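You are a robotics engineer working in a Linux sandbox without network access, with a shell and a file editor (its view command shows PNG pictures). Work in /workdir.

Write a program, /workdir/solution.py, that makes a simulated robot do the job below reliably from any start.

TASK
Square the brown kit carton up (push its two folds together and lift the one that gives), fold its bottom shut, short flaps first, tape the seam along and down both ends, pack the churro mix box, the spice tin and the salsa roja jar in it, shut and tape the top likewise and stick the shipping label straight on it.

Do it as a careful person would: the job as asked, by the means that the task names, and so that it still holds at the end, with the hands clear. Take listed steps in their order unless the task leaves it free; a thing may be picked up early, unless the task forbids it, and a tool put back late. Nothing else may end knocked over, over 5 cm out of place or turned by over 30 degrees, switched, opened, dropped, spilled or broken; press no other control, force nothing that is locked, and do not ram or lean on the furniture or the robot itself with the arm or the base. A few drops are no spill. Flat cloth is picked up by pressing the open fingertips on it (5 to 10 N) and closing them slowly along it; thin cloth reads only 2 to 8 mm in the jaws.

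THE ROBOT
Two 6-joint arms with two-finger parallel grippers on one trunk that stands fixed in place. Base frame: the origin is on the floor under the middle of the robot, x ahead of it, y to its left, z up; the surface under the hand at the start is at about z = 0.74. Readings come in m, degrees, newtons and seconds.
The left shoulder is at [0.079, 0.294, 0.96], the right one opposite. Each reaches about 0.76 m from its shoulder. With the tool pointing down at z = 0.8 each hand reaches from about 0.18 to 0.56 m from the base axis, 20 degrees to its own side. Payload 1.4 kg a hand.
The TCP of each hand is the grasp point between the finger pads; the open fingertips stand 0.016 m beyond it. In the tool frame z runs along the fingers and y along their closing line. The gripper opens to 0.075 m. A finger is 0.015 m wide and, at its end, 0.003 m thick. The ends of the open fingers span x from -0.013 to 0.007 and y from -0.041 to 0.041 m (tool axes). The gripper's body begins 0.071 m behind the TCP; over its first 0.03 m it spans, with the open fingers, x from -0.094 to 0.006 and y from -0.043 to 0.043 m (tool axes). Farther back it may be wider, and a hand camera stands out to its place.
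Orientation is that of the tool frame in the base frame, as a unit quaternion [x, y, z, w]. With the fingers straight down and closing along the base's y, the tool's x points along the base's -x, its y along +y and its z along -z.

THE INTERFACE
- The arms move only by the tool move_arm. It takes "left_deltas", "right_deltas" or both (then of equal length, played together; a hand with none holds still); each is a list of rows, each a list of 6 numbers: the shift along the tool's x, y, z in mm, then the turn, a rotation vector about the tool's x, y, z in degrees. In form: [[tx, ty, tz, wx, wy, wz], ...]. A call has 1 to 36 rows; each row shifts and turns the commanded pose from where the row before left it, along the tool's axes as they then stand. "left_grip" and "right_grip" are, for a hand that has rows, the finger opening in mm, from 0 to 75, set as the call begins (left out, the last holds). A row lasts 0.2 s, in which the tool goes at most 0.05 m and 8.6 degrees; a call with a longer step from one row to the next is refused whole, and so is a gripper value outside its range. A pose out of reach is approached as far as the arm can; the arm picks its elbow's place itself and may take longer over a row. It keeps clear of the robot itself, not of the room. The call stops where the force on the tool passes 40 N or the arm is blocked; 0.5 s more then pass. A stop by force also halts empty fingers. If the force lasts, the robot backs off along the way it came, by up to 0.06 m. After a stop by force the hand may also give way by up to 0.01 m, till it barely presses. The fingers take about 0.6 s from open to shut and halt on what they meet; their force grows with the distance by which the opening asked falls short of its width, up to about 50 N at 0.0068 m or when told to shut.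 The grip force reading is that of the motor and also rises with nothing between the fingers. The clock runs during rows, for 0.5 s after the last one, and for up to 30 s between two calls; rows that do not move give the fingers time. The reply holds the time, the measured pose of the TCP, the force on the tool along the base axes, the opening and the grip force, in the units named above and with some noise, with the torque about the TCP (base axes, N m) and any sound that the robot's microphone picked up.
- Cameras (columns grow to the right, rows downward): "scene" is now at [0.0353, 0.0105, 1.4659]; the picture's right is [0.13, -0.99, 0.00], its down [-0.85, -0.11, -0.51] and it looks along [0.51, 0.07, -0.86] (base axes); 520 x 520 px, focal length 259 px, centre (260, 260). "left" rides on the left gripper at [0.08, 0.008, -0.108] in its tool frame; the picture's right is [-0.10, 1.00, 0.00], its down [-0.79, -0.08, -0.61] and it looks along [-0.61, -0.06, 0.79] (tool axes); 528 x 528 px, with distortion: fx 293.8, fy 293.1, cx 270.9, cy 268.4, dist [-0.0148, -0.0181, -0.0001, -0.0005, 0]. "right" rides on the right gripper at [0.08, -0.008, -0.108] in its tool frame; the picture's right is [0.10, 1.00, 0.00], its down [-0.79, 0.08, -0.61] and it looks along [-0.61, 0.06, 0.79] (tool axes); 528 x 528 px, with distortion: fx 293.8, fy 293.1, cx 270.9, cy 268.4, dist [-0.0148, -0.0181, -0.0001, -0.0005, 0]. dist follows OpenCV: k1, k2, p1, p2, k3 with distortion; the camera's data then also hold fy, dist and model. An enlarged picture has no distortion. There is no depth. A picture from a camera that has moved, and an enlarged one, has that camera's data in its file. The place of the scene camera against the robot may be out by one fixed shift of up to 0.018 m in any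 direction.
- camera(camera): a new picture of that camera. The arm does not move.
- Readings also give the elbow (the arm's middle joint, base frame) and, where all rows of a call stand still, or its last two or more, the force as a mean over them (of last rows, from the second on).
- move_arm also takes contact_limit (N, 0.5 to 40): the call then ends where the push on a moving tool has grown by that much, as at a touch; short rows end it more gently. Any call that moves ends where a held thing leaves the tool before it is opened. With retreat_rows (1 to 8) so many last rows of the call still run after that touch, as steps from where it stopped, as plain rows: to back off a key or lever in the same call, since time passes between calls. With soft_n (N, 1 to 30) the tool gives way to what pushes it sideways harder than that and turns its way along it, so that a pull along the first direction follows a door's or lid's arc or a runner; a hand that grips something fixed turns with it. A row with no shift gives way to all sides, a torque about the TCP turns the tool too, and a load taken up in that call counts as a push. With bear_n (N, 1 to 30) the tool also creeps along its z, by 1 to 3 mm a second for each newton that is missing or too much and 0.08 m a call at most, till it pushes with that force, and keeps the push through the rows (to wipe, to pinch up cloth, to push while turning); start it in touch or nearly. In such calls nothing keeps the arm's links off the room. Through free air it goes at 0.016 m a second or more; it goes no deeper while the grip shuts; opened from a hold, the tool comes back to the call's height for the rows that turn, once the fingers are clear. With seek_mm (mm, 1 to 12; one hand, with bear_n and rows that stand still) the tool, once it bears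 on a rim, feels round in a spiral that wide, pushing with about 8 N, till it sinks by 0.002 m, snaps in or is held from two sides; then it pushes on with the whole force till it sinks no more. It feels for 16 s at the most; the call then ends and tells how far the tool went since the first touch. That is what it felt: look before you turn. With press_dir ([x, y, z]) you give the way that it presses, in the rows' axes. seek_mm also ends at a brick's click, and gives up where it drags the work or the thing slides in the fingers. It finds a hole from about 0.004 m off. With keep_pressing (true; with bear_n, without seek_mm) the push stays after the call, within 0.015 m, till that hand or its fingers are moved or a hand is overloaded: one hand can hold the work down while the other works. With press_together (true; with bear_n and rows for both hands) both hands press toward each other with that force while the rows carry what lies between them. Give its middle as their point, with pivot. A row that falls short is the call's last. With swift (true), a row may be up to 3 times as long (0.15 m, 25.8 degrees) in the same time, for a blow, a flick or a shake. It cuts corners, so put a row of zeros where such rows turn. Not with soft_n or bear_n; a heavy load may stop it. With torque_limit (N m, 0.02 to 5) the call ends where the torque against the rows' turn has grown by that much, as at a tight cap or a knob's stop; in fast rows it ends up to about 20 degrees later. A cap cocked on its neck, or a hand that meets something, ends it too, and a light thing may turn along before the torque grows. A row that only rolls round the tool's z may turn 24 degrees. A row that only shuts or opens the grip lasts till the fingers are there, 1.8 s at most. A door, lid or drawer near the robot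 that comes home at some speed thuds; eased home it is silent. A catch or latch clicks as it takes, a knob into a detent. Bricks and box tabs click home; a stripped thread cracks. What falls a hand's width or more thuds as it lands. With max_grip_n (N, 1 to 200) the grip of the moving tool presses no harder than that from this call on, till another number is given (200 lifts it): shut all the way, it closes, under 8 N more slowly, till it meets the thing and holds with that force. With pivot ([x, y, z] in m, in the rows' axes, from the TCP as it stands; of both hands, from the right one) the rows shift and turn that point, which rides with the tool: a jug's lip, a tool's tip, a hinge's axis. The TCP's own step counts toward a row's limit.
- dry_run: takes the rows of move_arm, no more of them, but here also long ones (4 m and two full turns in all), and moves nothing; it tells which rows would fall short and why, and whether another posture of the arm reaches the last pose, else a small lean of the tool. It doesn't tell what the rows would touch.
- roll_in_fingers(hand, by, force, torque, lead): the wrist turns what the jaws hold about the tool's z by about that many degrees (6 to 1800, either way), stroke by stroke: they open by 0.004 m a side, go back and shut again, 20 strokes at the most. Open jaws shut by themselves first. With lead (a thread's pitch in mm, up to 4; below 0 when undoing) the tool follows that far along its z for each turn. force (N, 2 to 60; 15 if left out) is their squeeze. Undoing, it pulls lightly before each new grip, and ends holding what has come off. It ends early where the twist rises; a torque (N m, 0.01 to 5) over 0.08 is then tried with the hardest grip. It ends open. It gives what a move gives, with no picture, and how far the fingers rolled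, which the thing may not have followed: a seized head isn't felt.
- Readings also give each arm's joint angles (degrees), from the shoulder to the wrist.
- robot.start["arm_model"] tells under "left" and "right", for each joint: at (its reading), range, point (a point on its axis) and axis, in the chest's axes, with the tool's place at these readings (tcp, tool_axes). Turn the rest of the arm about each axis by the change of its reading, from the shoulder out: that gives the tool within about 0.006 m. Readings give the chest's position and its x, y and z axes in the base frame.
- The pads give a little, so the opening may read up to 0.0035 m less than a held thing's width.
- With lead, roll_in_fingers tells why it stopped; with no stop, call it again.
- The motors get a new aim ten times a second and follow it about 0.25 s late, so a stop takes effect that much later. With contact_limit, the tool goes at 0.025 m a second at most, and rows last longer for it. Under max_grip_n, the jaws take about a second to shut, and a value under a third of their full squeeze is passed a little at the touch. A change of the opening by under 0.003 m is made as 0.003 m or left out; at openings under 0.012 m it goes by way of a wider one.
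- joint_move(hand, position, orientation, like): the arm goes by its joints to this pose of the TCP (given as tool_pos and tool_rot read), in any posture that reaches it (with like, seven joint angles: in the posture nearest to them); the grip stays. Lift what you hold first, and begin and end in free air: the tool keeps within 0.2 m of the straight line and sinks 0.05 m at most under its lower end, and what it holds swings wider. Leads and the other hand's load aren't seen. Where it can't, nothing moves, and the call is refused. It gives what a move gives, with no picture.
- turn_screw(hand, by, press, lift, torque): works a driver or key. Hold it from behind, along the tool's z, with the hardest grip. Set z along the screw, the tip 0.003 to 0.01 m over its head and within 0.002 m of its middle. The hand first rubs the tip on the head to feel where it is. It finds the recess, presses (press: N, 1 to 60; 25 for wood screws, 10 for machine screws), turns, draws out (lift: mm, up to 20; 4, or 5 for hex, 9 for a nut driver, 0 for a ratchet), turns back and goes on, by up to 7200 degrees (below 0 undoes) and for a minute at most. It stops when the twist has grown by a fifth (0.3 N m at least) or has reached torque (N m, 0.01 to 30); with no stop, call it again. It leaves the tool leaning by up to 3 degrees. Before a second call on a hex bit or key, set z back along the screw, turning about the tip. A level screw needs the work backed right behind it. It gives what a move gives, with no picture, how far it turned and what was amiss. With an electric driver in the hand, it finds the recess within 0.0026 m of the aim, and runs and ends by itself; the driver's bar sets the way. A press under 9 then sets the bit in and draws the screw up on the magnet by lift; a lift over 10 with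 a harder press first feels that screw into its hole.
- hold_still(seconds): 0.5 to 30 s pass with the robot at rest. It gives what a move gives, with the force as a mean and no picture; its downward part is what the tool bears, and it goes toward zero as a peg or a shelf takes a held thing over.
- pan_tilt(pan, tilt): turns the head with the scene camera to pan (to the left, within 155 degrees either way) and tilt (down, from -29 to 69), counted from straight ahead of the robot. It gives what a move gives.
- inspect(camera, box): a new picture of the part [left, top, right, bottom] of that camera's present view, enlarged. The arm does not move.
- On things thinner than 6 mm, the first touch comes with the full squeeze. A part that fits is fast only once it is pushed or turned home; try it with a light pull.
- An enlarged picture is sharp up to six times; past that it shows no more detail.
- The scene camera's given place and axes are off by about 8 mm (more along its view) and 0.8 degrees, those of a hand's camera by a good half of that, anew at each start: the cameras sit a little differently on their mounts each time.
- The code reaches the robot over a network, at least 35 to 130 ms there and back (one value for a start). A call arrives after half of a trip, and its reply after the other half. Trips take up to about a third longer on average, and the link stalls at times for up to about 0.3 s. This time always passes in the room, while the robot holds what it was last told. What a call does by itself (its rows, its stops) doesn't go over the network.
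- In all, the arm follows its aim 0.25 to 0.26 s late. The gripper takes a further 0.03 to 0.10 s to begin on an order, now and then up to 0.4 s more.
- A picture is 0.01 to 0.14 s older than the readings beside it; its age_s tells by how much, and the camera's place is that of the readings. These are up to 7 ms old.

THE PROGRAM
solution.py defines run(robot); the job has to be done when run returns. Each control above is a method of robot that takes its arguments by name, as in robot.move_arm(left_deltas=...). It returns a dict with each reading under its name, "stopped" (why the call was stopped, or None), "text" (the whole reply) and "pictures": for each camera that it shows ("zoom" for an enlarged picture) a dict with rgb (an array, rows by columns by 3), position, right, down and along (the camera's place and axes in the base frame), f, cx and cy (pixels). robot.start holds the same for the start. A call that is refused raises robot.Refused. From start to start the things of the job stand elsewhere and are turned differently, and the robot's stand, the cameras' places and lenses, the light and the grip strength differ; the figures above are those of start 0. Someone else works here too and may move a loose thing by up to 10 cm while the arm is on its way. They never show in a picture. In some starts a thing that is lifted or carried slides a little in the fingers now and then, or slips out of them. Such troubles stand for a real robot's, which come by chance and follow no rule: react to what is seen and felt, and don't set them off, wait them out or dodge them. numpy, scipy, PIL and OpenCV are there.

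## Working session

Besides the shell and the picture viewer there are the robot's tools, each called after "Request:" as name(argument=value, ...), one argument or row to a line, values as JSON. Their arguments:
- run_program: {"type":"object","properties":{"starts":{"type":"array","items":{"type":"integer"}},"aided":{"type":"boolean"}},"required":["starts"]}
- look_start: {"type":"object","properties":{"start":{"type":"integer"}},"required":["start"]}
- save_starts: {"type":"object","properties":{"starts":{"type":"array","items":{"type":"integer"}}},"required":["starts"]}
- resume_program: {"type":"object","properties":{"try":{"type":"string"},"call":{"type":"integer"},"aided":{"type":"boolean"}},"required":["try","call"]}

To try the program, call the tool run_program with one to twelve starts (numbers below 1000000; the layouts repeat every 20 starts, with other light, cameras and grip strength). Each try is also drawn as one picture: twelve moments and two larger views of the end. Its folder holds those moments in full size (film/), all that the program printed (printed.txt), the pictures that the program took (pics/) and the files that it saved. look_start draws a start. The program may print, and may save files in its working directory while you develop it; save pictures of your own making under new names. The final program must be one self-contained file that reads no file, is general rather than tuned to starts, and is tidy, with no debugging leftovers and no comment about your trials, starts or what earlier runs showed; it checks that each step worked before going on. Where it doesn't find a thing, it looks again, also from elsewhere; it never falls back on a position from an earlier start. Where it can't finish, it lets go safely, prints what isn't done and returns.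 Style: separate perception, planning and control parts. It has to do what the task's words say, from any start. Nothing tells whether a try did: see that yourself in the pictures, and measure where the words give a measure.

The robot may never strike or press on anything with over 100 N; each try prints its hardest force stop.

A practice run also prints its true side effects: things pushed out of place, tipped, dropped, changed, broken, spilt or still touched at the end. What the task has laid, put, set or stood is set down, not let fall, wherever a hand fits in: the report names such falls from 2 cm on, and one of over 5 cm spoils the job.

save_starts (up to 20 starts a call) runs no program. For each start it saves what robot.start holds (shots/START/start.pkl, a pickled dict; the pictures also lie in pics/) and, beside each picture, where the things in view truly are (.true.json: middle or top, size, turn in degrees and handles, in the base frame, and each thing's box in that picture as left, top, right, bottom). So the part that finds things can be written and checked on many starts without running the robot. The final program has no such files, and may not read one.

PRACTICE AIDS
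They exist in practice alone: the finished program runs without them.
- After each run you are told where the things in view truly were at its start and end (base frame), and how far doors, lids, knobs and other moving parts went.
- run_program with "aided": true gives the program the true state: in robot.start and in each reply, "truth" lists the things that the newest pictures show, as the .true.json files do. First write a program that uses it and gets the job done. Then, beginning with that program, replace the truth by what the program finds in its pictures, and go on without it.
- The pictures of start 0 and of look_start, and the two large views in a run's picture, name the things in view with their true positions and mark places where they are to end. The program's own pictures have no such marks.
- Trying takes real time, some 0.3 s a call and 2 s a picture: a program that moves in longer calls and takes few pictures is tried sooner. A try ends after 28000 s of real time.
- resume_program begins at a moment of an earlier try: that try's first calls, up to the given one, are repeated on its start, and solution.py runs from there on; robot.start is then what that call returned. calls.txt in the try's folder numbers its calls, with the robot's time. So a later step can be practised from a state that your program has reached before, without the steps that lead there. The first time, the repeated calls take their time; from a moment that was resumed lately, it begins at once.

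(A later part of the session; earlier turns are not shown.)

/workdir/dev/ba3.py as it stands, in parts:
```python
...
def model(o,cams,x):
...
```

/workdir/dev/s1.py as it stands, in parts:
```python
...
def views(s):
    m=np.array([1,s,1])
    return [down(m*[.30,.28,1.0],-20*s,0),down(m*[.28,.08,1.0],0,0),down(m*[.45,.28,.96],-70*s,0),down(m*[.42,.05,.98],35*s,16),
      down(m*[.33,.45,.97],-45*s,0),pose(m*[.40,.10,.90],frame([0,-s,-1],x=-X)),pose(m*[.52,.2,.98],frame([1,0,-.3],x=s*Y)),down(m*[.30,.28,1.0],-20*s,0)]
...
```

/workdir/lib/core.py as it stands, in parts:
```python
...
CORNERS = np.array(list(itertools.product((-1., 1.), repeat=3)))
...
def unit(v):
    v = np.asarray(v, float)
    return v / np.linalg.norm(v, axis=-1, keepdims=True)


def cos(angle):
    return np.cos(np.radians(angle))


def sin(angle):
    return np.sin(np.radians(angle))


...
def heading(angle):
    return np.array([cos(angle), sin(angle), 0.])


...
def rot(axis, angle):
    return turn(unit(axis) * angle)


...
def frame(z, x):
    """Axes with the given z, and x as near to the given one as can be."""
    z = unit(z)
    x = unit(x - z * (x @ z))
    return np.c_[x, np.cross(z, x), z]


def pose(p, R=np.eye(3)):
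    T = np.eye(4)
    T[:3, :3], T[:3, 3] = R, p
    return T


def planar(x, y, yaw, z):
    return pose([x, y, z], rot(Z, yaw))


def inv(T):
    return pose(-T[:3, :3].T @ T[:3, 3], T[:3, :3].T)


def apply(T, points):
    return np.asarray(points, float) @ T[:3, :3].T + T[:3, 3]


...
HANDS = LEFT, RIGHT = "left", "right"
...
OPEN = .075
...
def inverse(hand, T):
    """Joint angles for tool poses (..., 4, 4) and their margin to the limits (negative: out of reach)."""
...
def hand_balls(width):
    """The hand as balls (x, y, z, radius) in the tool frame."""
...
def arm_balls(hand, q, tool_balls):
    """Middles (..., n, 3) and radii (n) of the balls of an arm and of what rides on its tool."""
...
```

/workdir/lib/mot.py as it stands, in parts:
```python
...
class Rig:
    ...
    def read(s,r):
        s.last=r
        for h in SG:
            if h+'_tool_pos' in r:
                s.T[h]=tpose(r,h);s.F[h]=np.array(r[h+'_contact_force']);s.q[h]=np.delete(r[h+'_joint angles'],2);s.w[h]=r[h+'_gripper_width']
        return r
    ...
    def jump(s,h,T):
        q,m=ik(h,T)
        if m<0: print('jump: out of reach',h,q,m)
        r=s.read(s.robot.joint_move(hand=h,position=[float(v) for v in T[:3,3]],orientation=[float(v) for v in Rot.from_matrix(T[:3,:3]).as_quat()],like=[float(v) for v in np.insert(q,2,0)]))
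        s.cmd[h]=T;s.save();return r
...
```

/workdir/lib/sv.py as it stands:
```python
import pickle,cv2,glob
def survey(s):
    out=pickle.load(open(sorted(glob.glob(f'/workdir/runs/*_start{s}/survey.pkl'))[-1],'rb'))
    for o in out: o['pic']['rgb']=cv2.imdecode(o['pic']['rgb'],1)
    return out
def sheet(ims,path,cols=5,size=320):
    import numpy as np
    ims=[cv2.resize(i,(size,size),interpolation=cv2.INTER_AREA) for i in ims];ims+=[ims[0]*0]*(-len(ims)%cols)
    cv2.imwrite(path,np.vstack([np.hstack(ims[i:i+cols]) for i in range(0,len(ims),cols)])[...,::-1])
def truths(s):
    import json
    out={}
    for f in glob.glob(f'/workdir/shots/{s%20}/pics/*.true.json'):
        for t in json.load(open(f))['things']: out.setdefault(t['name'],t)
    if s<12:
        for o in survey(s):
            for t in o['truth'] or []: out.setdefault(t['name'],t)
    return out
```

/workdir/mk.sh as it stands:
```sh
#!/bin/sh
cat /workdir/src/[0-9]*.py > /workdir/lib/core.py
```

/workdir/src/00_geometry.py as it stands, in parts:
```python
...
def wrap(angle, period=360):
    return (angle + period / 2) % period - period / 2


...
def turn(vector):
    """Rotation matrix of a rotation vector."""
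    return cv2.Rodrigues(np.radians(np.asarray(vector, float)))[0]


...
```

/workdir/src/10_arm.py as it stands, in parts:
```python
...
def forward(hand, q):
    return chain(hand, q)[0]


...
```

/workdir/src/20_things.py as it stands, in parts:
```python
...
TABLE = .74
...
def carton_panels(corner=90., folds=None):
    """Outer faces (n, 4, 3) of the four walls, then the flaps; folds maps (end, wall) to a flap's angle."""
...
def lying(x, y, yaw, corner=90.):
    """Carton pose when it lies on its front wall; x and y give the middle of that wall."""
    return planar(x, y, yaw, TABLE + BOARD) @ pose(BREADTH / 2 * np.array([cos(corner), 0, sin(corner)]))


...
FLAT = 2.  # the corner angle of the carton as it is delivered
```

View /workdir/m.png

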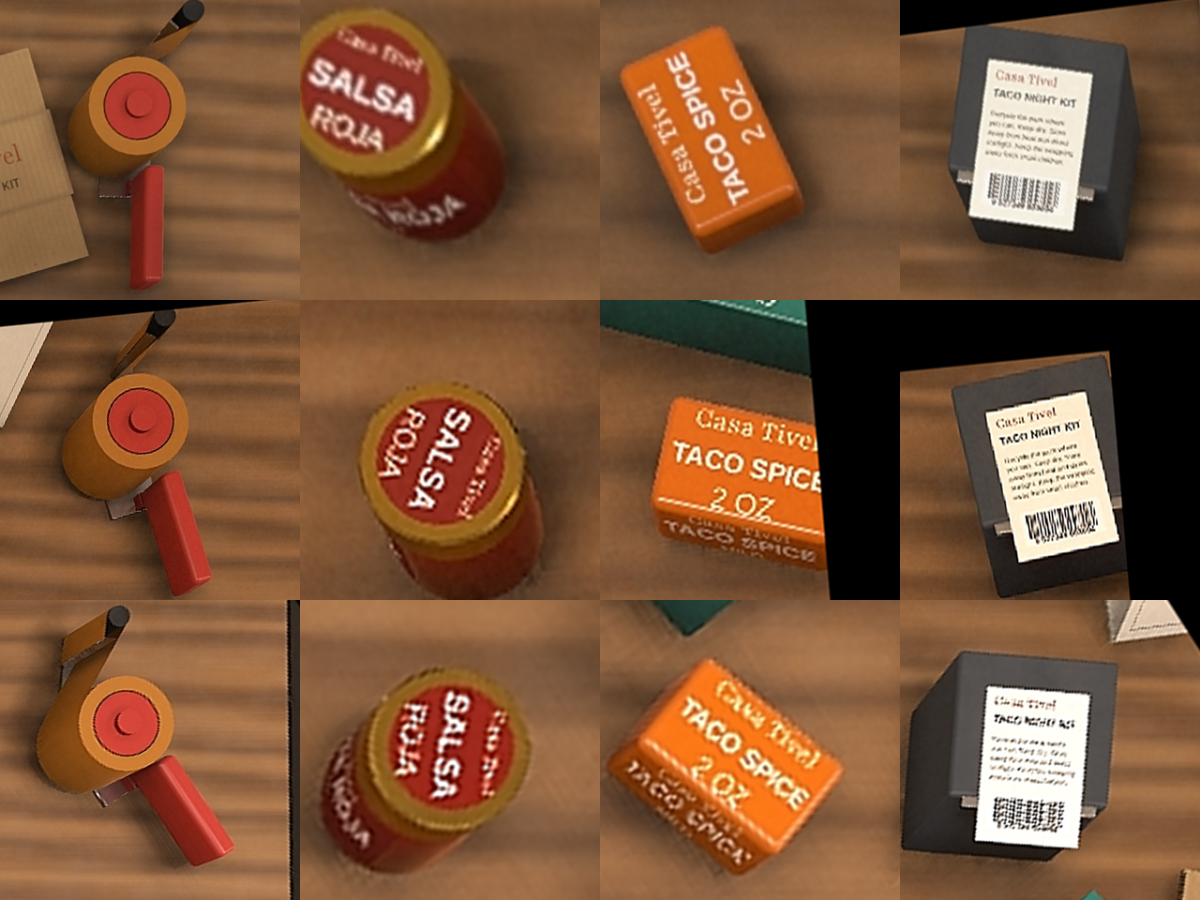

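```bash
cd /workdir/src; cat >> 20_things.py <<'E'


def block(size, middle=(0, 0, 0)):
    """The faces of a box."""
    faces = [(0, 1, 3, 2), (4, 5, 7, 6), (0, 1, 5, 4), (2, 3, 7, 6), (0, 2, 6, 4), (1, 3, 7, 5)]
    return (CORNERS * size / 2 + middle)[np.array(faces)]


def drum(radius, height, middle=(0, 0, 0), sides=16):
    """An upright cylinder made of rectangles."""
    rim = np.array([radius * heading(360 * k / sides) for k in range(sides)]) + middle
    a, b, up = rim, np.roll(rim, -1, 0), height / 2 * Z
    lid = np.stack([a, b, np.roll(a, sides // 2, 0), np.roll(b, sides // 2, 0)], 1)[:sides // 2] + up
    return np.concatenate([np.stack([a - up, b - up, b + up, a + up], 1), lid])


BOX, TIN, JAR, GUN, LABEL, LEAFLET = "churro mix box", "spice tin", "salsa roja jar", "tape gun", "label", "leaflet"
GOODS = {BOX: np.array([.105, .052, .038]), TIN: np.array([.08, .05, .032]), JAR: np.array([.054, .054, .041])}

# Gun frame: origin in the middle of the handle, x toward the roller, y toward the roll's side.
ROLLER, ROLLER_RADIUS = np.array([.235, -.035, 0]), .012
ROLL, ROLL_RADIUS = np.array([.129, .024, 0]), .055

# Label frame: y along the long side; the end at -y overhangs the feeder.
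LABEL_SIZE = np.array([.076, .114, 0])
FEEDER_SIZE, FEEDER_MIDDLE = np.array([.12, .118, .075]), np.array([0, .026, -.0375])

# What each thing looks like (faces in its own frame), and the height of that frame when it rests.
SHAPES = {
    BOX: (block(GOODS[BOX]), TABLE + .019),
    TIN: (block(GOODS[TIN] - .001), TABLE + .016),
    JAR: (drum(.027, .041), TABLE + .0205),
    GUN: (np.concatenate([block(np.array([.12, .022, .034])), drum(ROLL_RADIUS, .05, ROLL)]), TABLE + .029),
    LABEL: (block(LABEL_SIZE)[4:5], TABLE + .075),
}


def resting(name, x, y, yaw):
    return planar(x, y, yaw, SHAPES[name][1])
E
cat > 30_vision.py <<'E'


# ======================================================================================
# Perception: pictures, colours and model fitting
# ======================================================================================

def ramp(value, zero, one):
    return np.clip((value - zero) / (one - zero), 0, 1)


def sample(image, uv):
    """Picture values at points (..., 2), interpolated."""
    flat = (uv.reshape(-1, 2) - .5).astype(np.float32)
    flat = np.concatenate([flat, np.zeros((-len(flat) % 256, 2), np.float32)]).reshape(-1, 256, 2)
    values = cv2.remap(image, flat, None, cv2.INTER_LINEAR)
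    return values.reshape((-1,) + image.shape[2:])[:uv.size // 2].reshape(uv.shape[:-1] + image.shape[2:])


def picture_pose(picture):
    return pose(picture["position"], frame(picture["along"], np.array(picture["right"])))


class View:
    """A picture with its camera's pose, its colour channels and the parts that the robot hides."""

    def __init__(self, camera, picture, T):
        self.camera, self.T, self.rgb = camera, T, picture["rgb"]
        self.K = np.array([[picture["f"], 0, picture["cx"]], [0, picture.get("fy", picture["f"]), picture["cy"]],
                           [0, 0, 1.]])
        self.dist = np.array(picture.get("dist", np.zeros(5)), float)
        log = np.log(cv2.GaussianBlur(self.rgb.astype(np.float32), (0, 0), .8) + 4)
        self.light, self.green, self.blue = log[..., 1], log[..., 1] - log[..., 0], log[..., 2] - log[..., 1]
        self.clear = np.ones(self.light.shape, np.float32)
        self.paints = {}

    def project(self, points):
        p = (points - self.T[:3, 3]) @ self.T[:3, :3]
        n = p[..., :2] / np.maximum(p[..., 2:], 1e-3)
        r = np.minimum((n * n).sum(-1, keepdims=True), 2.2)
        return n * (1 + self.dist[0] * r + self.dist[1] * r * r) * np.diag(self.K)[:2] + self.K[:2, 2]

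    def rays(self, uv):
        n = cv2.undistortPoints(np.array(uv, float).reshape(-1, 1, 2), self.K, self.dist).reshape(-1, 2)
        return np.c_[n, np.ones(len(n))] @ self.T[:3, :3].T

    def distance(self, points):
        return np.linalg.norm(points - self.T[:3, 3], axis=-1)

    def hide(self, middles, radii):
        """Marks what lies behind these balls as unseen."""
        depth = (middles - self.T[:3, 3]) @ self.T[:3, 2]
        for uv, d, r in zip(self.project(middles), depth, radii):
            if d > r + .01 and np.abs(uv).max() < 3000:
                cv2.circle(self.clear, tuple(int(c) for c in uv), int(self.K[0, 0] * (r + .004) / d) + 3, 0, -1)

    def paint(self, colour):
        """How far each pixel has the named colour, from 0 to 1."""
        if colour not in self.paints:
            self.paints[colour] = self.mix(colour).astype(np.float32)
        return self.paints[colour]

    def mix(self, colour):
        green, blue = self.green, self.blue
        if colour == "brown":
            return ramp(green, -.08, -.16) * ramp(green, -.6, -.5) * ramp(blue, -.14, -.22) * ramp(blue, -.75, -.6)
        if colour == "orange":
            return ramp(green, -.45, -.65) * ramp(blue, -.6, -.9)
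        if colour == "red":
            return ramp(green, -.55, -.85) * ramp(blue, -.75, -.5)
        if colour in ("warm", "teal"):
            raw = ramp(green, -.1, .3) if colour == "teal" else np.maximum(ramp(green, -.45, -.8), ramp(blue, -.55, -.95))
            return cv2.morphologyEx(raw, cv2.MORPH_CLOSE, cv2.getStructuringElement(cv2.MORPH_ELLIPSE, (11, 11)))
        brown = self.paint("brown") * self.clear
        level = np.median(self.light[brown > .9]) if (brown > .9).any() else 4.5
        if colour == "white":
            raw = ramp(self.light - level, -.3, .7) * ramp(green + blue, -.6, -.4)
            return cv2.morphologyEx(raw, cv2.MORPH_CLOSE, np.ones((9, 9)))
        hue = cv2.GaussianBlur(self.hue(), (0, 0), 1.5)
        wood = np.percentile(hue[brown > .9], 25) if (brown > .9).any() else 0
        return brown * ramp(hue - wood, .02, .06)

    def hue(self):
        return self.green - .7 * self.blue

    def look(self, colour, points):
        """The paint at these points and whether they are seen."""
        uv = self.project(points)
        return sample(self.paint(colour), uv), sample(self.clear, uv)

    def channels(self, colour):
        """The channels in which the edges of a thing of this colour show, scaled alike."""
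        if colour != "card":
            return self.paint(colour)[..., None].repeat(2, -1) * 1.5
        if "edges" not in self.paints:
            self.paints["edges"] = np.dstack([self.light / .25, self.hue() / .09, self.blue / .2])
        return self.paints["edges"]


def nearest_hits(origin, targets, faces):
    """How far along each ray (1 is its target) the first rectangle is met."""
    corner, u, v = faces[:, 0], faces[:, 1] - faces[:, 0], faces[:, 3] - faces[:, 0]
    normal, d = np.cross(u, v), targets - origin
    t = ((corner - origin) * normal).sum(-1) / (d @ normal.T + 1e-15)
    p = origin + t[..., None] * d[:, None] - corner
    a, b = (p * u).sum(-1) / (u * u).sum(-1), (p * v).sum(-1) / (v * v).sum(-1)
    return np.where((np.abs(a - .5) <= .5) & (np.abs(b - .5) <= .5) & (t > 0), t, np.inf).min(1)


def surface_points(faces, spacing):
    points = []
    for a, b, _, d in faces:
        m, n = (max(1, round(np.linalg.norm(p - a) / spacing)) for p in (b, d))
        points += [a + (b - a) * (i + .5) / m + (d - a) * (j + .5) / n for i in range(m) for j in range(n)]
    return np.array(points)


class Edges:
    """The places in a view at which the edges of a model were found."""

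    def __init__(self, view, faces, colour, reach):
        self.view = view
        corners = faces.reshape(-1, 3)
        first = np.arange(len(corners))
        second, behind = first // 4 * 4 + (first + 1) % 4, first // 4 * 4 + (first + 3) % 4
        spacing = .014 if colour == "card" else .008
        counts = np.maximum(1, np.linalg.norm(corners[second] - corners, axis=1) / spacing).astype(int)
        self.first, self.second = first.repeat(counts), second.repeat(counts)
        self.share = np.concatenate([(np.arange(n) + .5) / n for n in counts])[:, None]
        points = self.points(faces)
        along = unit(corners[self.second] - corners[self.first])
        inward = unit(corners[behind] - corners).repeat(counts, 0)
        uv = view.project(points)
        tangent = unit(view.project(points + .001 * along) - uv + 1e-9)
        self.normal = tangent[:, ::-1] * [1, -1]
        depth = ((view.project(points + .001 * inward) - uv) * self.normal).sum(1)
        self.normal *= -np.sign(depth)[:, None]
        scale = view.K[0, 0] / view.distance(points)
        eye = view.T[:3, 3]
        usable = np.abs(depth) > .00025 * scale
        usable &= (1 - nearest_hits(eye, points + .002 * inward, faces)) * view.distance(points) < .002
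        outside = eye + view.rays(uv + self.normal * .003 * scale[:, None])
        beyond = nearest_hits(eye, outside, faces)
        if colour == "card":
            flush = np.abs(unit(outside - eye) * np.minimum(beyond, 9)[:, None] * np.linalg.norm(outside - eye, axis=1)[:, None]
                           + eye - points)
            usable &= (flush * np.abs(np.cross(along, inward))).sum(1) > .001
        else:
            usable &= np.isinf(beyond)
        self.found, strength = self.search(uv, tangent, colour, reach * np.maximum(scale, 500))
        usable &= strength >= 0
        self.expected = usable.sum()
        keep = usable & (strength > .12)
        for name in ("first", "second", "share", "normal", "found"):
            setattr(self, name, getattr(self, name)[keep])
        self.scale = np.minimum(scale[keep], 1000) / scale[keep]

    def points(self, faces):
        corners = faces.reshape(-1, 3)
        return corners[self.first] * (1 - self.share) + corners[self.second] * self.share

    def search(self, uv, tangent, colour, reach):
        """Along each normal, the step away from the face's own colour; its strength is -1 where unseen."""
        span = int(min(reach.max(), 30)) + 4
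        steps = np.arange(-span, span + 1.)
        line = uv[:, None] + steps[:, None] * self.normal[:, None]
        profile = np.mean([sample(self.view.channels(colour), line + k * tangent[:, None]) for k in (-2, 0, 2)], 0)
        slope = np.zeros(line.shape[:2])
        slope[:, 1:-1] = np.linalg.norm(profile[:, 2:] - profile[:, :-2], axis=-1) / 2
        own = sample(self.view.paint("brown" if colour == "card" else colour), line - 3 * self.normal[:, None])
        peak = (slope >= np.roll(slope, 1, 1)) & (slope >= np.roll(slope, -1, 1)) & (own > .6)
        if colour == "card":
            inner = np.median([np.roll(profile, k, 1) for k in (5, 7, 9)], 0)
            change = np.linalg.norm(np.roll(profile, -1, 1) - inner, axis=-1)
            peak &= change > np.linalg.norm(np.roll(profile, 2, 1) - inner, axis=-1) + .2
        clear = sample(self.view.clear, line)
        near = np.abs(steps) <= reach[:, None]
        score = np.minimum(slope, .4) * peak * near * clear * np.exp(-(steps / reach[:, None]) ** 2)
        rows, k = np.arange(len(uv)), np.clip(score.argmax(1), 1, 2 * span - 1)
        before, at, after = slope[rows, k - 1], slope[rows, k], slope[rows, k + 1]
        offset = steps[k] + np.clip((before - after) / (2 * (before - 2 * at + after) - 1e-9), -.5, .5)
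        strength = np.where(clear[:, span - 3:span + 4].min(1) > .5, at * (score[rows, k] > 0), -1)
        return uv + offset[:, None] * self.normal, strength

    def misfit(self, faces):
        """About the millimetres by which each place lies off the model's edge."""
        return ((self.view.project(self.points(faces)) - self.found) * self.normal).sum(1) * self.scale


def fit_edges(views, model, colour, start, spread, reaches=(.012, .007, .004)):
    """Fits model(values) -> faces to the views; gives the values, the share of edges met and their count."""
    values, spread = np.array(start, float), np.array(spread, float)
    for reach in reaches:
        edges = [Edges(view, model(values), colour, reach) for view in views]

        def misfit(v):
            faces = model(v)
            return np.concatenate([e.misfit(faces) for e in edges] + [(v - start) / spread])

        values = least_squares(misfit, values, x_scale=spread, loss="cauchy", f_scale=250 * reach, max_nfev=12).x
    met = (np.abs(misfit(values)[:-len(values)]) < 2).sum()
    return values, met / max(1, sum(e.expected for e in edges)), met


def coverage(views, colour, points, places):
    """For each place (x, y, yaw): how much of the points, set there, shows the colour."""
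    c, s = cos(places[:, 2:]), sin(places[:, 2:])
    world = np.stack([places[:, :1] + c * points[:, 0] - s * points[:, 1],
                      places[:, 1:2] + s * points[:, 0] + c * points[:, 1], 0 * c + points[:, 2]], -1)
    hit, seen = 0, 0
    for view in views:
        paint, clear = view.look(colour, world)
        hit, seen = hit + (paint * clear).sum(1), seen + clear.sum(1)
    return (hit + .1 * len(points)) / (seen + .2 * len(points))


def search_place(views, colour, faces, start, spread, rounds=5, count=250):
    """The place near start where the faces (given for place 0, 0, 0) cover the colour best."""
    area = np.linalg.norm(np.cross(faces[:, 1] - faces[:, 0], faces[:, 3] - faces[:, 0]), axis=1).sum()
    points = surface_points(faces, np.sqrt(area / 120))
    random = np.random.default_rng(0)
    best, spread = np.array(start, float), np.array(spread, float)
    for _ in range(rounds):
        places = np.vstack([best, best + random.uniform(-1, 1, (count, 3)) * spread])
        scores = coverage(views, colour, points, places)
        best, spread = places[scores.argmax()], spread * .45
    return best, scores.max()


GRID_STEP = .005
GRID = np.stack(np.meshgrid(np.arange(.15, 1., GRID_STEP), np.arange(-1., .65, GRID_STEP), [0.], indexing="ij"), -1)[:, :, 0]


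def colour_map(views, colour, height):
    """The colour's share over the room's plan, at this height."""
    looks = [view.look(colour, GRID + height * Z) for view in views]
    return sum(paint * clear for paint, clear in looks) / (sum(clear for _, clear in looks) + .01)


def peaks(plan, size, count):
    """Where patches of about this size stand out most."""
    n = round(size / GRID_STEP) // 2 * 2 + 1
    score = cv2.blur(plan, (n, n)) - cv2.blur(plan, (3 * n, 3 * n))
    found = []
    for _ in range(count):
        i, j = np.unravel_index(score.argmax(), score.shape)
        if score[i, j] > .08:
            found.append(GRID[i, j, :2])
        cv2.circle(score, (int(j), int(i)), n, -1, -1)
    return found
E
cd ..; ./mk.sh; cat > lib/dv.py <<'E'
from core import *
from sv import survey,sheet,truths
np.set_printoptions(precision=2,suppress=True,linewidth=220)
def draw(view,faces,edges=None,scale=1):
    im=view.rgb.copy();im[view.clear<.5]//=2;im=cv2.resize(im,None,fx=scale,fy=scale,interpolation=cv2.INTER_CUBIC)
    for f in faces:
        P=np.concatenate([np.linspace(f[k],f[(k+1)%4],6) for k in range(4)]);uv=view.project(P)
        if np.abs(uv).max()<3000: cv2.polylines(im,[((uv*scale-.5)*16).astype(np.int32)],True,(0,255,255),1,cv2.LINE_AA,4)
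    if edges is not None:
        for p in edges.found: cv2.circle(im,tuple(int(c) for c in p*scale),1,(255,0,255),-1)
    return im
def sviews(s):
    out=[]
    for o in survey(s):
        v=View(o['h'] or 'scene',o['pic'],picture_pose(o['pic']));v.tag=o['tag']
        v.q={h:inverse(h,o['T'][h])[0] for h in HANDS}
        if o['h']: v.mount=inv(o['T'][o['h']])@v.T
        for h in HANDS: v.hide(*arm_balls(h,v.q[h],hand_balls(0 if o['tag']=='shut' else OPEN)))
        out.append(v)
    return out
E
cat > /tmp/a.py <<'E'
import sys;sys.path.insert(0,'lib')
from dv import *
import time
ims=[];flat=lambda v: apply(lying(*v,FLAT),carton_panels(FLAT))
for s in range(12):
    V=sviews(s);tr=truths(s)['brown kit carton'];t0=time.time()
    vs=V[:4];c=peaks(colour_map(vs,'card',TABLE+.01),.25,1)[0]
    p,sc=search_place(vs,'card',flat([0,0,0]),[c[0],c[1]+.075,-90],[.08,.08,50])
    v,share,n=fit_edges(vs[1:],flat,'card',p,[.02,.02,5])
    print(s,(p-[*tr['centre'][:2],tr['yaw']])*[1e3,1e3,1],sc.round(2),(v-p)*[1e3,1e3,1],share,n,time.time()-t0)
    if s in(1,5,7): ims+=[draw(V[2],flat(v),Edges(V[2],flat(v),'card',.004)),np.dstack([V[2].paint('card')*255]*3).astype(np.uint8),np.dstack([V[14].paint('card')*255]*3).astype(np.uint8),draw(V[14],flat(v))]
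sheet(ims,'m.png',4,400)
E
python /tmp/a.py
```

```text
0 [ 5.52 27.39  0.06] 0.95 [  0.45 -11.91  -0.88] 0.5172413793103449 90 0.2154245376586914
1 [-5.47 11.56  1.8 ] 0.87 [ -2.52 -12.63  -1.43] 0.9295774647887324 132 0.17506003379821777
2 [ 43.08 -11.05   0.31] 0.94 [-10.72   7.63   2.79] 0.16483516483516483 30 0.19124650955200195
3 [-4.66  0.9  -0.74] 0.87 [ 1.31 -3.58  0.78] 0.9512195121951219 156 0.16666054725646973
4 [6.81 9.35 0.54] 0.93 [ 4.13 -2.11 -0.55] 0.6808510638297872 128 0.17355561256408691
5 [  7.51 -36.99  -0.23] 0.96 [-1.82  9.65 -0.41] 0.4407894736842105 134 0.19470810890197754
6 [-4.37 15.59  0.69] 0.96 [  3.25 -10.37  -1.1 ] 0.6791907514450867 235 0.16555285453796387
7 [24.43 -3.07  0.5 ] 0.97 [  2.44 -12.09  -0.61] 0.53125 170 0.17521977424621582
8 [ 29.57 -16.85   1.39] 0.96 [-8.3   5.72  4.28] 0.20540540540540542 38 0.17282509803771973
9 [11.76 11.99 -1.26] 0.94 [ -2.11 -11.18  -0.49] 0.3027027027027027 56 0.19123125076293945
10 [-11.76   6.77  -0.42] 0.84 [ 1.99 -3.6  -0.76] 0.3835616438356164 56 0.1917424201965332
11 [ 7.33 -6.2  -1.73] 0.93 [-2.75 -8.03  1.28] 0.9119170984455959 176 0.17802786827087402
```

View /workdir/m.png

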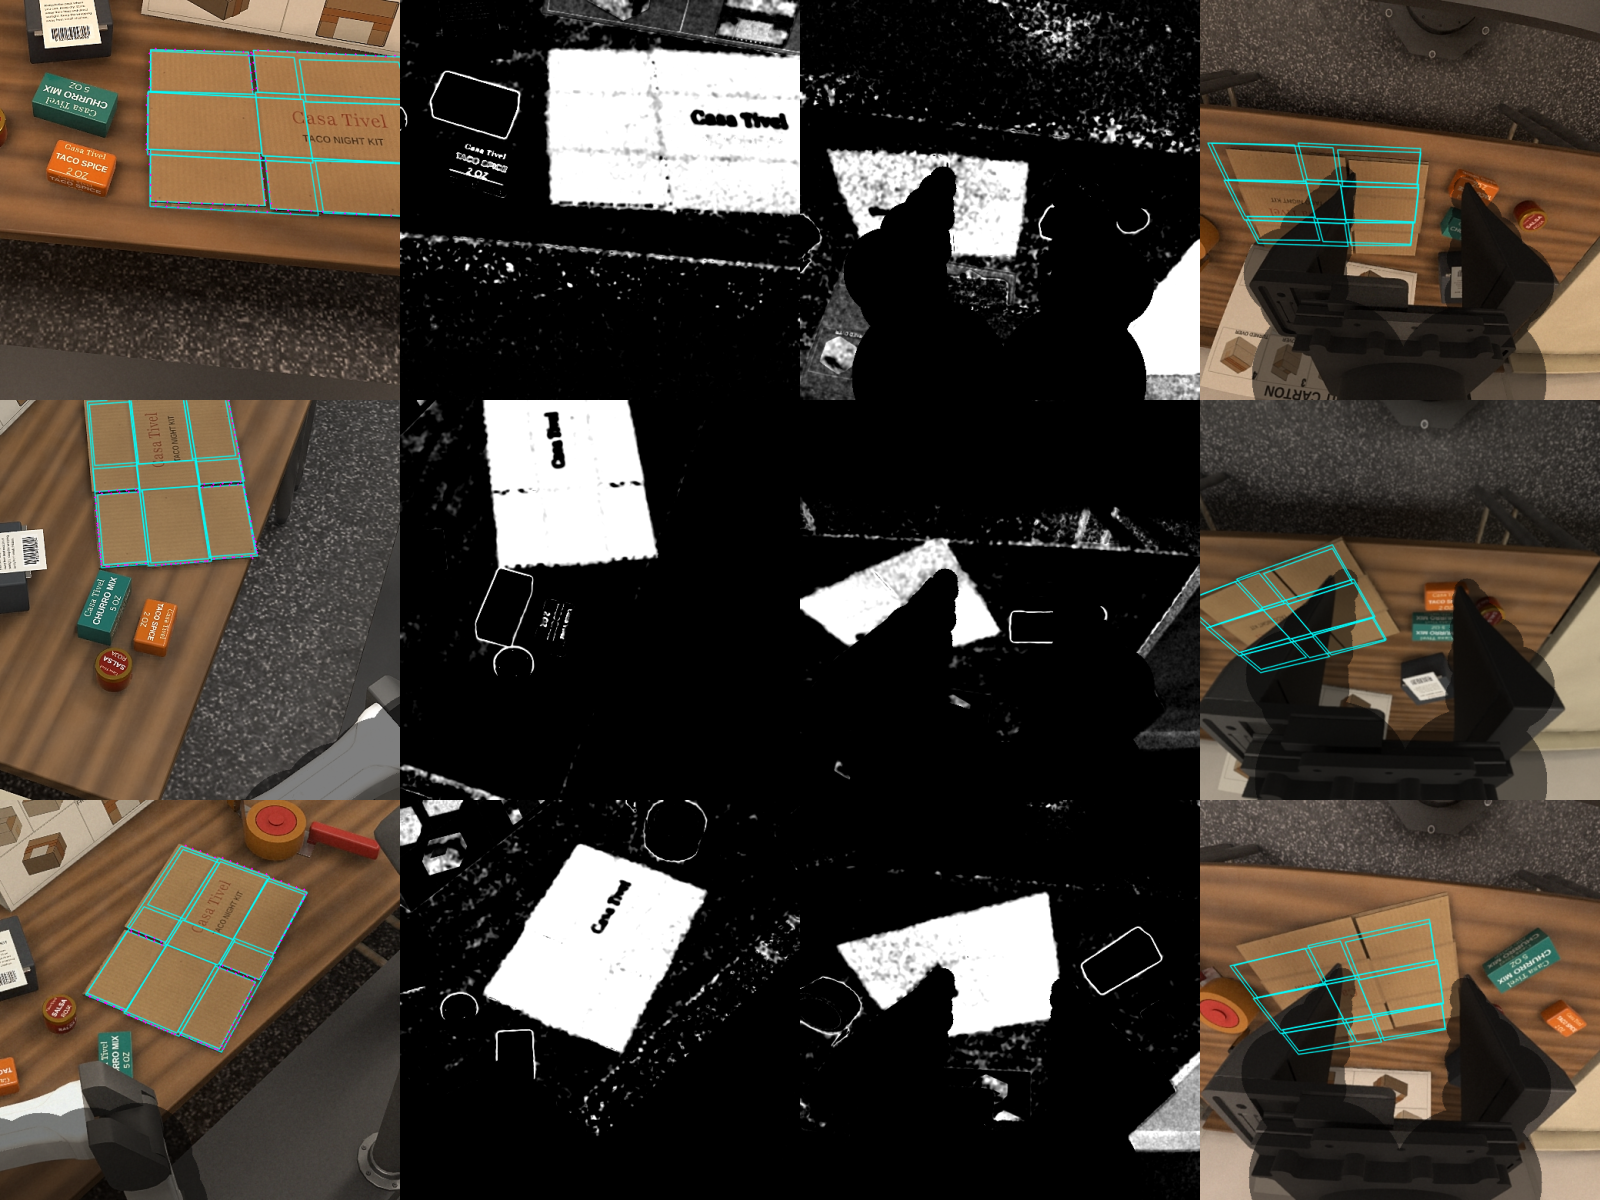

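```bash
cd /workdir/src; python - <<'E'
s=open('30_vision.py').read()
a=s.index('def surface_points');b=s.index('class Edges')
s=s[:a]+'''def surface_points(faces, spacing):
    """Points all over the faces, out to just short of their edges."""
    points = []
    for corner, b, _, d in faces:
        u, v = (np.linspace(.002, n - .002, 2 + int(n / spacing))[:, None] * unit(side)
                for side in (b - corner, d - corner) for n in [np.linalg.norm(side)])
        points.append((corner + u[:, None] + v).reshape(-1, 3))
    return np.concatenate(points)


'''+s[b:]
s=s.replace('np.sqrt(area / 120)','np.sqrt(area / 100)')
open('30_vision.py','w').write(s)
E
cat > 35_find.py <<'E'


# ======================================================================================
# Perception: finding the things
# ======================================================================================

COLOURS = {BOX: "teal", TIN: "warm", JAR: "warm", GUN: "warm", LABEL: "white"}
TELLTALES = {BOX: ("teal", .06), TIN: ("orange", .055), JAR: ("red", .04), GUN: ("orange", .1), LABEL: ("white", .08)}


def thing_faces(name, place):
    return apply(resting(name, *place), SHAPES[name][0])


def flat_carton_faces(place):
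    return apply(lying(*place, FLAT), carton_panels(FLAT))


def fit_thing(views, name, guess, spread):
    """The place (x, y, yaw) of a thing near a guess, and how well it fits, from 0 to 1."""
    colour = COLOURS[name]
    place, covered = search_place(views, colour, thing_faces(name, (0, 0, 0)), guess, spread)
    place, share, count = fit_edges(views, lambda v: thing_faces(name, v), colour, place, (.01, .01, 10), (.008, .004))
    return place, share * min(1, count / 12) * ramp(covered, .5, .8)


def find_thing(views, name, allowed):
    """Looks for a thing wherever allowed(x, y) holds."""
    telltale, size = TELLTALES[name]
    plan = colour_map(views, telltale, SHAPES[name][1]) * allowed(GRID[..., 0], GRID[..., 1])
    best = None, 0
    for x, y in peaks(plan, size, 3):
        if name == GUN:
            guesses = [((x, y, 0) - rot(Z, yaw) @ ROLL + yaw * Z, (.03, .03, 15)) for yaw in range(-180, 180, 20)]
            points = surface_points(thing_faces(GUN, (0, 0, 0))[:6], .02)
            guess, spread = guesses[coverage(views, "red", points, np.array([g for g, _ in guesses])).argmax()]
        else:
            guess, spread = (x, y, -90), (.02, .02, 0 if name == JAR else 90)
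        best = max(best, fit_thing(views, name, guess, spread), key=lambda found: found[1])
    return best


def find_flat_carton(views):
    plan = colour_map(views, "card", TABLE + .01) * (GRID[..., 1] < .2)
    best = None, 0
    for x, y in peaks(plan, .25, 2):
        place, _ = search_place(views, "card", flat_carton_faces((0, 0, 0)), (x, y + .075, -90), (.08, .08, 50), 6, 400)
        place, share, count = fit_edges(views, flat_carton_faces, "card", place, (.02, .02, 5))
        best = max(best, (place, share * min(1, count / 40)), key=lambda found: found[1])
    return best
E
cat > 40_calibration.py <<'E'


# ======================================================================================
# Perception: calibration of the arms and cameras on the things on the table
# ======================================================================================

SEEN_TIP = np.array([.003, .0385, .016])  # the point of an open finger's outline, in the tool frame


def nudge(values):
    return pose(values[:3], turn(values[3:]))


class Calibration:
    """By how much the joints' readings and the cameras' given poses are off."""

    SPREAD = np.r_[[.012] * 3, [.8] * 3, ([1.5] * 6 + [.004] * 3 + [.5] * 3) * 2]

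    def __init__(self, values=np.zeros(30)):
        self.values = values
        self.offsets = {LEFT: values[6:12], RIGHT: values[18:24]}
        self.errors = {"scene": nudge(values[:6]), LEFT: nudge(values[12:18]), RIGHT: nudge(values[24:30])}

    def camera_pose(self, view):
        T = view.mount @ self.errors[view.camera]
        if view.camera == "scene":
            return T
        return forward(view.camera, view.readings[view.camera] + self.offsets[view.camera]) @ T


def find_fingertips(views):
    """The two pixels at which the open fingers of a hand end, from that hand's views."""
    view, zoom, half = views[0], 4, 26
    tips = []
    for finger in (-1, 1):
        guess = view.project(apply(view.T @ inv(view.mount), SEEN_TIP * [1, finger, 1]))
        u, v = guess.astype(int) - half
        crops = np.array([w.rgb[v:v + 2 * half, u:u + 2 * half, 0] for w in views], np.float32)
        crops /= np.median(crops[:, :half // 2], axis=(1, 2))[:, None, None]
        crop = cv2.resize(np.percentile(crops, 65, axis=0), None, fx=zoom, fy=zoom, interpolation=cv2.INTER_CUBIC)
        level = (np.percentile(crop, 4) + np.median(crop[:half * zoom // 2])) / 2
        _, labels, stats, _ = cv2.connectedComponentsWithStats((crop < level).astype(np.uint8))
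        rows, columns = np.nonzero(labels == 1 + stats[1:, cv2.CC_STAT_AREA].argmax())
        tips.append([u + (columns[rows <= rows.min() + zoom].mean() + .5) / zoom, v + rows.min() / zoom])
    return np.array(tips)


def align_view(view, place):
    """Turns and shifts a view until the flat carton at this place lies on its image."""
    def outline(margin):
        corners = np.array([(-.11 - margin, -.124 - margin, .009), (.258 + margin, -.124 - margin, .009),
                            (.258 + margin, .124 + margin, .009), (-.11 - margin, .124 + margin, .009)])
        ring = np.concatenate([np.linspace(corners[k - 1], corners[k], 12) for k in range(4)])
        return apply(planar(*place, TABLE), ring)

    points = np.concatenate([outline(m) for m in (-.005, -.015, -.035, .005, .015, .035)])
    signs = np.repeat([1, -1], len(points) // 2)
    eye, random = view.T[:3, 3], np.random.default_rng(0)
    best, spread = np.zeros(3), 8.
    for _ in range(5):
        turns = np.vstack([best, best + random.uniform(-spread, spread, (300, 3))])
        paint, clear = view.look("card", points + np.cross(np.radians(turns)[:, None], points - eye))
        best, spread = turns[((paint - .5) * clear * signs).sum(1).argmax()], spread * .4
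    view.T = pose(eye, turn(-best) @ view.T[:3, :3])


def calibrate(views, carton, things):
    """Fits joint offsets, camera poses and the places of all things to the edges in all views."""
    names = list(things)
    models = [(flat_carton_faces, "card")] + [(lambda v, n=n: thing_faces(n, v), COLOURS[n]) for n in names]
    start = np.r_[np.zeros(30), carton, np.ravel([things[n] for n in names])]
    spread = np.r_[Calibration.SPREAD, [.05, .05, 10] * len(models)]
    by_hand = {hand: [view for view in views if view.camera == hand] for hand in HANDS}
    tips = {hand: find_fingertips(by_hand[hand]) for hand in HANDS}
    for view in by_hand[LEFT] + by_hand[RIGHT]:
        align_view(view, carton)

    def set_views(values):
        calibration = Calibration(values[:30])
        for view in views:
            view.T = calibration.camera_pose(view)
        return calibration, [model(place) for (model, _), place in zip(models, values[30:].reshape(-1, 3))]

    def misfit(values):
        calibration, faces = set_views(values)
        parts = [e.misfit(faces[k]) * .5 for k, e in edges]
        for hand, (view, *_) in by_hand.items():
            tool = view.T @ inv(view.mount @ calibration.errors[hand])
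            parts.append((view.project(apply(tool, SEEN_TIP * [[1, -1, 1], [1, 1, 1]])) - tips[hand]).ravel())
        return np.concatenate(parts)

    def cost(values):
        r = misfit(values)
        return np.r_[np.sign(r) * soft * np.sqrt(np.log1p((r / soft) ** 2)), (values - start) / spread]

    values = start
    for reach, soft, count in ((.014, 4, 1), (.012, 2, 1), (.007, 1, len(models)), (.004, .6, len(models))):
        places = values[30:].reshape(-1, 3)
        edges = [(k, Edges(view, model(places[k]), colour, reach))
                 for k, (model, colour) in enumerate(models[:count]) for view in views]
        edges = [(k, e) for k, e in edges if len(e.found) > 5]
        values = least_squares(cost, values, x_scale=spread, max_nfev=5).x
        calibration, _ = set_views(values)
    places = values[30:].reshape(-1, 3)
    share = np.mean(np.abs(misfit(values)) < 1)
    return calibration, places[0], dict(zip(names, places[1:])), share
E
cd ..; ./mk.sh; sed -i "s/v.q={h:inverse/v.readings=v.q={h:inverse/; s/if o\['h'\]: v.mount=.*/v.mount=inv(o['T'][o['h']])@v.T if o['h'] else v.T/" lib/dv.py
cat > dev/c1.py <<'E'
import sys;sys.path.insert(0,'/workdir/lib')
from dv import *
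import time,pickle
TN={BOX:BOX,TIN:TIN,JAR:JAR,GUN:'red tape gun',LABEL:'shipping label'}
def tplace(tr,n):
    t=tr.get(TN.get(n,n))
    return t and np.array([*(t['handles'][0] if n==GUN else t['centre'])[:2],t['yaw']])
def err(p,t,n=''):
    if t is None or p is None: return np.zeros(3)*np.nan
    d=(p-t)*[1e3,1e3,1];d[2]=0 if n==JAR else wrap(d[2],180);return d
if __name__=='__main__':
  np.set_printoptions(precision=1)
  for s in map(int,sys.argv[1:]):
    V=[v for v in sviews(s) if v.tag!='shut'];tr=truths(s);t0=time.time();vs=V[:4]
    c,q=find_flat_carton(vs);th={};qs=[q];
    ok=lambda x,y:(y<c[1]+.55)&(x<.78)
    for n in (GUN,LABEL,BOX,TIN,JAR):
        def allowed(x,y):
            m=ok(x,y)
            if GUN in th: m=m&(y>c[1])
            return m
        p,q=find_thing(vs,n,allowed);qs.append(q)
        if q>.3: th[n]=p
    t1=time.time();cal,c2,th2,share=calibrate(V[1:],c,th)
    print(s,'q',(np.array(qs)*100).round(),f'share {share:.2f} t {t1-t0:.1f} {time.time()-t1:.1f}','C',err(c2,tplace(tr,'brown kit carton')),*[f'{n[:3]}{err(p,tplace(tr,n),n)}' for n,p in th2.items()])
    k=np.r_[[1e3]*3,[1]*3];print('    S',cal.values[:6]*k,'L',cal.offsets[LEFT],cal.values[12:18]*k,'R',cal.offsets[RIGHT],cal.values[24:]*k)
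    F=np.concatenate([flat_carton_faces(c2)]+[thing_faces(n,p) for n,p in th2.items()])
    sheet([draw(v,F) for v in V[1:]],f'/tmp/c{s}.png',5,380)
E
OMP_NUM_THREADS=1 python dev/c1.py 0 1 2 3 4 5 > /tmp/o1 2>&1 & OMP_NUM_THREADS=1 python dev/c1.py 6 7 8 9 10 11 >/tmp/o2 2>&1; wait; cat /tmp/o1 /tmp/o2
```

```text
0 q [ 52.  67.  75. 100.  62.  53.] share 0.95 t 2.0 5.5 C [ 7.8 -4.6 -0.9] tap[12.3  3.7  5.3] lab[ 9.8  4.6 -0.5] chu[18.   9.9  1. ] spi[13.6  6.5 -0.8] sal[25.2 22.5  0. ]
    S [11.3 -3.  17.2 -0.6  0.8 -0.1] L [ 0.8  0.5 -0.3 -2.8  0.1  2. ] [ 1.2  1.7  7.6 -0.2  0.4 -0.1] R [-0.5  1.2 -1.5 -0.4  0.2 -0.4] [-4.2  3.6 -1.2 -0.6 -0.   0.3]
1 q [ 65.  70. 100.  98.  73.  70.] share 0.94 t 1.9 5.8 C [-12.6  -4.9  -0.3] tap[-12.9  -2.2   1.4] lab[-10.1  -5.9  -0.8] chu[-9.3 -5.5 -0.4] spi[-10.5  -4.5  -0.3] sal[-8.3 -3.6  0. ]
    S [-5.2  1.1  3.3 -0.1  0.7  0.4] L [ 1.1  0.3 -0.1  1.2  0.8  1.8] [ -5.3  -0.2 -11.8  -0.2   0.1   0. ] R [-0.9  0.4  0.5  2.5 -1.4 -1.5] [ -1.5   1.6 -10.4  -0.1  -0.6  -0.6]
2 q [52. 66. 67. 79. 39. 40.] share 0.93 t 2.0 5.4 C [1.4 5.2 0.9] tap[15.8  3.8  1. ] lab[15.4  4.8  0.8] chu[26.7 23.8 -3.7] spi[23.3  4.4 -0.4] sal[-6.6  1.7  0. ]
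    S [ 0.8  2.  21.8 -1.2  0.5 -1.6] L [-0.6  1.2 -0.3  2.2 -1.   0.9] [ 0.5 -2.2  1.9 -0.6  0.7  0.3] R [ 1.5  0.4 -0.6 -1.3  2.   1.6] [ 1.9  3.7 -6.6  0.1 -0.5 -0.1]
3 q [70. 58. 98. 75. 56. 41.] share 0.93 t 2.0 5.6 C [-12.7  -6.9  -0.5] tap[-9.8 -4.8  0.7] lab[-10.9  -8.2  -0.2] chu[-9.7 -7.4 -0.2] spi[-11.2  -7.1   0.1] sal[-7.8 -6.9  0. ]
    S [-3.3  2.1 -0.6 -0.4  0.6  0.2] L [ 0.3  0.5 -0.   1.2 -1.6  3.9] [-0.2  2.8  4.5  0.2  0.9  0.2] R [-0.   0.1  0.9  2.6  1.9 -0.1] [ 1.8  1.8  1.3  0.3 -0.3 -0.1]
4 q [49. 25. 99. 90. 35. 24.] share 0.95 t 2.1 4.7 C [-3.1  9.   1.1] lab[ 4.4 10.1  1.3] chu[4.1 2.9 3.3] spi[-0.7  8.2  4.7]
    S [ -5.8   9.2 -11.4  -0.2  -0.   -1. ] L [-1.5  0.3  0.9  1.4 -1.6 -2.7] [-5.5  2.1  7.  -0.5 -0.1  0.6] R [ 0.5  1.1 -0.9  0.  -2.   1.1] [ 2.1  1.2  0.3  0.1  0.  -0.1]
5 q [50. 69. 90. 97. 60. 57.] share 0.93 t 2.0 5.6 C [0.3 3.8 0.9] tap[nan nan nan] lab[  9.4 -21.    0.2] chu[  2.9 -22.3  -2.9] spi[  4.  -22.8   0.5] sal[  8.5 -20.6   0. ]
    S [ 6.1 12.  25.3 -0.3 -0.2 -1.2] L [-0.1  0.9 -0.5  1.3  0.2  0. ] [-0.1 -3.9  9.6 -0.3 -0.2  0.1] R [ 1.   0.4 -0.5 -0.6  1.6  2.8] [ 6.3 -3.5  6.6 -0.8  0.2  0.2]
6 q [ 56.  65. 100.  96.  59.  64.] share 0.91 t 1.9 6.3 C [-0.5  5.  -0.5] tap[2.5 7.6 0.8] lab[-2.8  5.   0. ] chu[-0.4  3.7  0.6] spi[-0.   6.7  2.9] sal[0.5 4.5 0. ]
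    S [-9.1  4.6 -2.7  0.2  0.3  0. ] L [-0.9  0.4 -0.2  0.4 -1.7 -1.6] [ 4.1  3.  -1.5 -0.4  0.3  0.3] R [-0.8 -0.1  0.7 -0.9 -3.6  1.5] [ 3.7  1.3 -7.7 -0.5 -0.4 -0.4]
7 q [60. 70. 85.  4. 53. 78.] share 0.96 t 2.2 4.9 C [-5.3 -2.8 -0.2] tap[ 26.2 -10.7  -2.1] lab[-240.2  110.7  -85.3] spi[ 27.4 -12.9  -1.9] sal[ 31.  -12.2   0. ]
    S [-0.1 15.9 15.6 -0.3  0.5 -0.1] L [ 0.9  0.1  0.9 -0.6 -0.1 -2.3] [ 4.2  4.3  4.6 -0.1  0.2  0.3] R [-0.   0.6 -0.1  0.5  0.8  1. ] [ 2.3  2.2  4.7 -1.1 -0.3 -0.1]
8 q [64. 67. 95. 99. 12. 28.] share 0.95 t 1.9 4.5 C [-5.6 -3.4 -0.3] tap[10.5 -2.4  0.1] lab[ 7.  -6.3 -0.7] chu[ 8.2 -1.5 -0.8]
    S [ 0.8  7.5  7.1 -0.3  0.3  0.7] L [ 0.5  0.6  0.1 -0.4 -0.6 -0.3] [-1.3  1.  -2.2 -0.4  0.3  0.3] R [-1.  -0.1  0.7  0.1 -1.6 -2.4] [-1.6 -0.2 -5.3 -0.   0.3 -0.2]
9 q [54. 69. 85. 91. 88. 78.] share 0.92 t 1.9 5.4 C [-8.6  0.2 -0.1] tap[ 5.1 -2.   0. ] lab[13.8 -0.2  1.5] chu[ 5.7  7.8 -0.8] spi[ 6.7  5.9 -0. ] sal[1.9 5.9 0. ]
    S [-1.8 12.4 20.3 -0.2  0.5 -0.2] L [ 0.6  0.5 -0.2  1.8  0.2 -0.6] [-0.7 -4.4 -0.8 -0.5  0.  -0. ] R [ 0.3 -0.2  0.8  0.5  0.9  1. ] [ 1.3  0.2 11.3 -0.4 -0.2 -0.2]
10 q [55. 67. 77. 67. 48. 49.] share 0.90 t 1.8 6.3 C [-10.9  -2.   -0.8] tap[-14.   -0.2   0. ] lab[-7.  -7.1 -1.2] chu[-5.   0.4 -1.1] spi[-4.8 -0.2 -2. ] sal[-0.4 -1.2  0. ]
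    S [ 7.8 -6.1 10.7 -0.8  0.1 -0.1] L [ 1.2  0.9 -0.2  0.6  1.   1.4] [-2.6 -1.8 -5.4 -0.   0.8  0.5] R [-0.6  0.4  0.7  3.   0.   0.8] [-0.8  2.4 -2.7  0.2 -0.5 -0.1]
11 q [68. 68. 98. 79. 25. 42.] share 0.95 t 1.9 5.3 C [-22.2 -20.4  -2.4] tap[ -0.5 -16.1   2.3] lab[ -0.1 -24.3  -2.4] chu[  1.2 -21.5  -1.1] sal[ -4.3 -16.5   0. ]
    S [-7.  11.1 -5.  -0.5  1.2  1.5] L [ 2.9  0.4 -0.1 -1.2 -0.3 -1.7] [-0.8 -1.1 -4.1 -0.1  0.3  0.7] R [-2.5  0.4  1.5  5.5 -0.2 -0.1] [ 0.5  0.9  1.7 -0.3  0.1  0.2]
```

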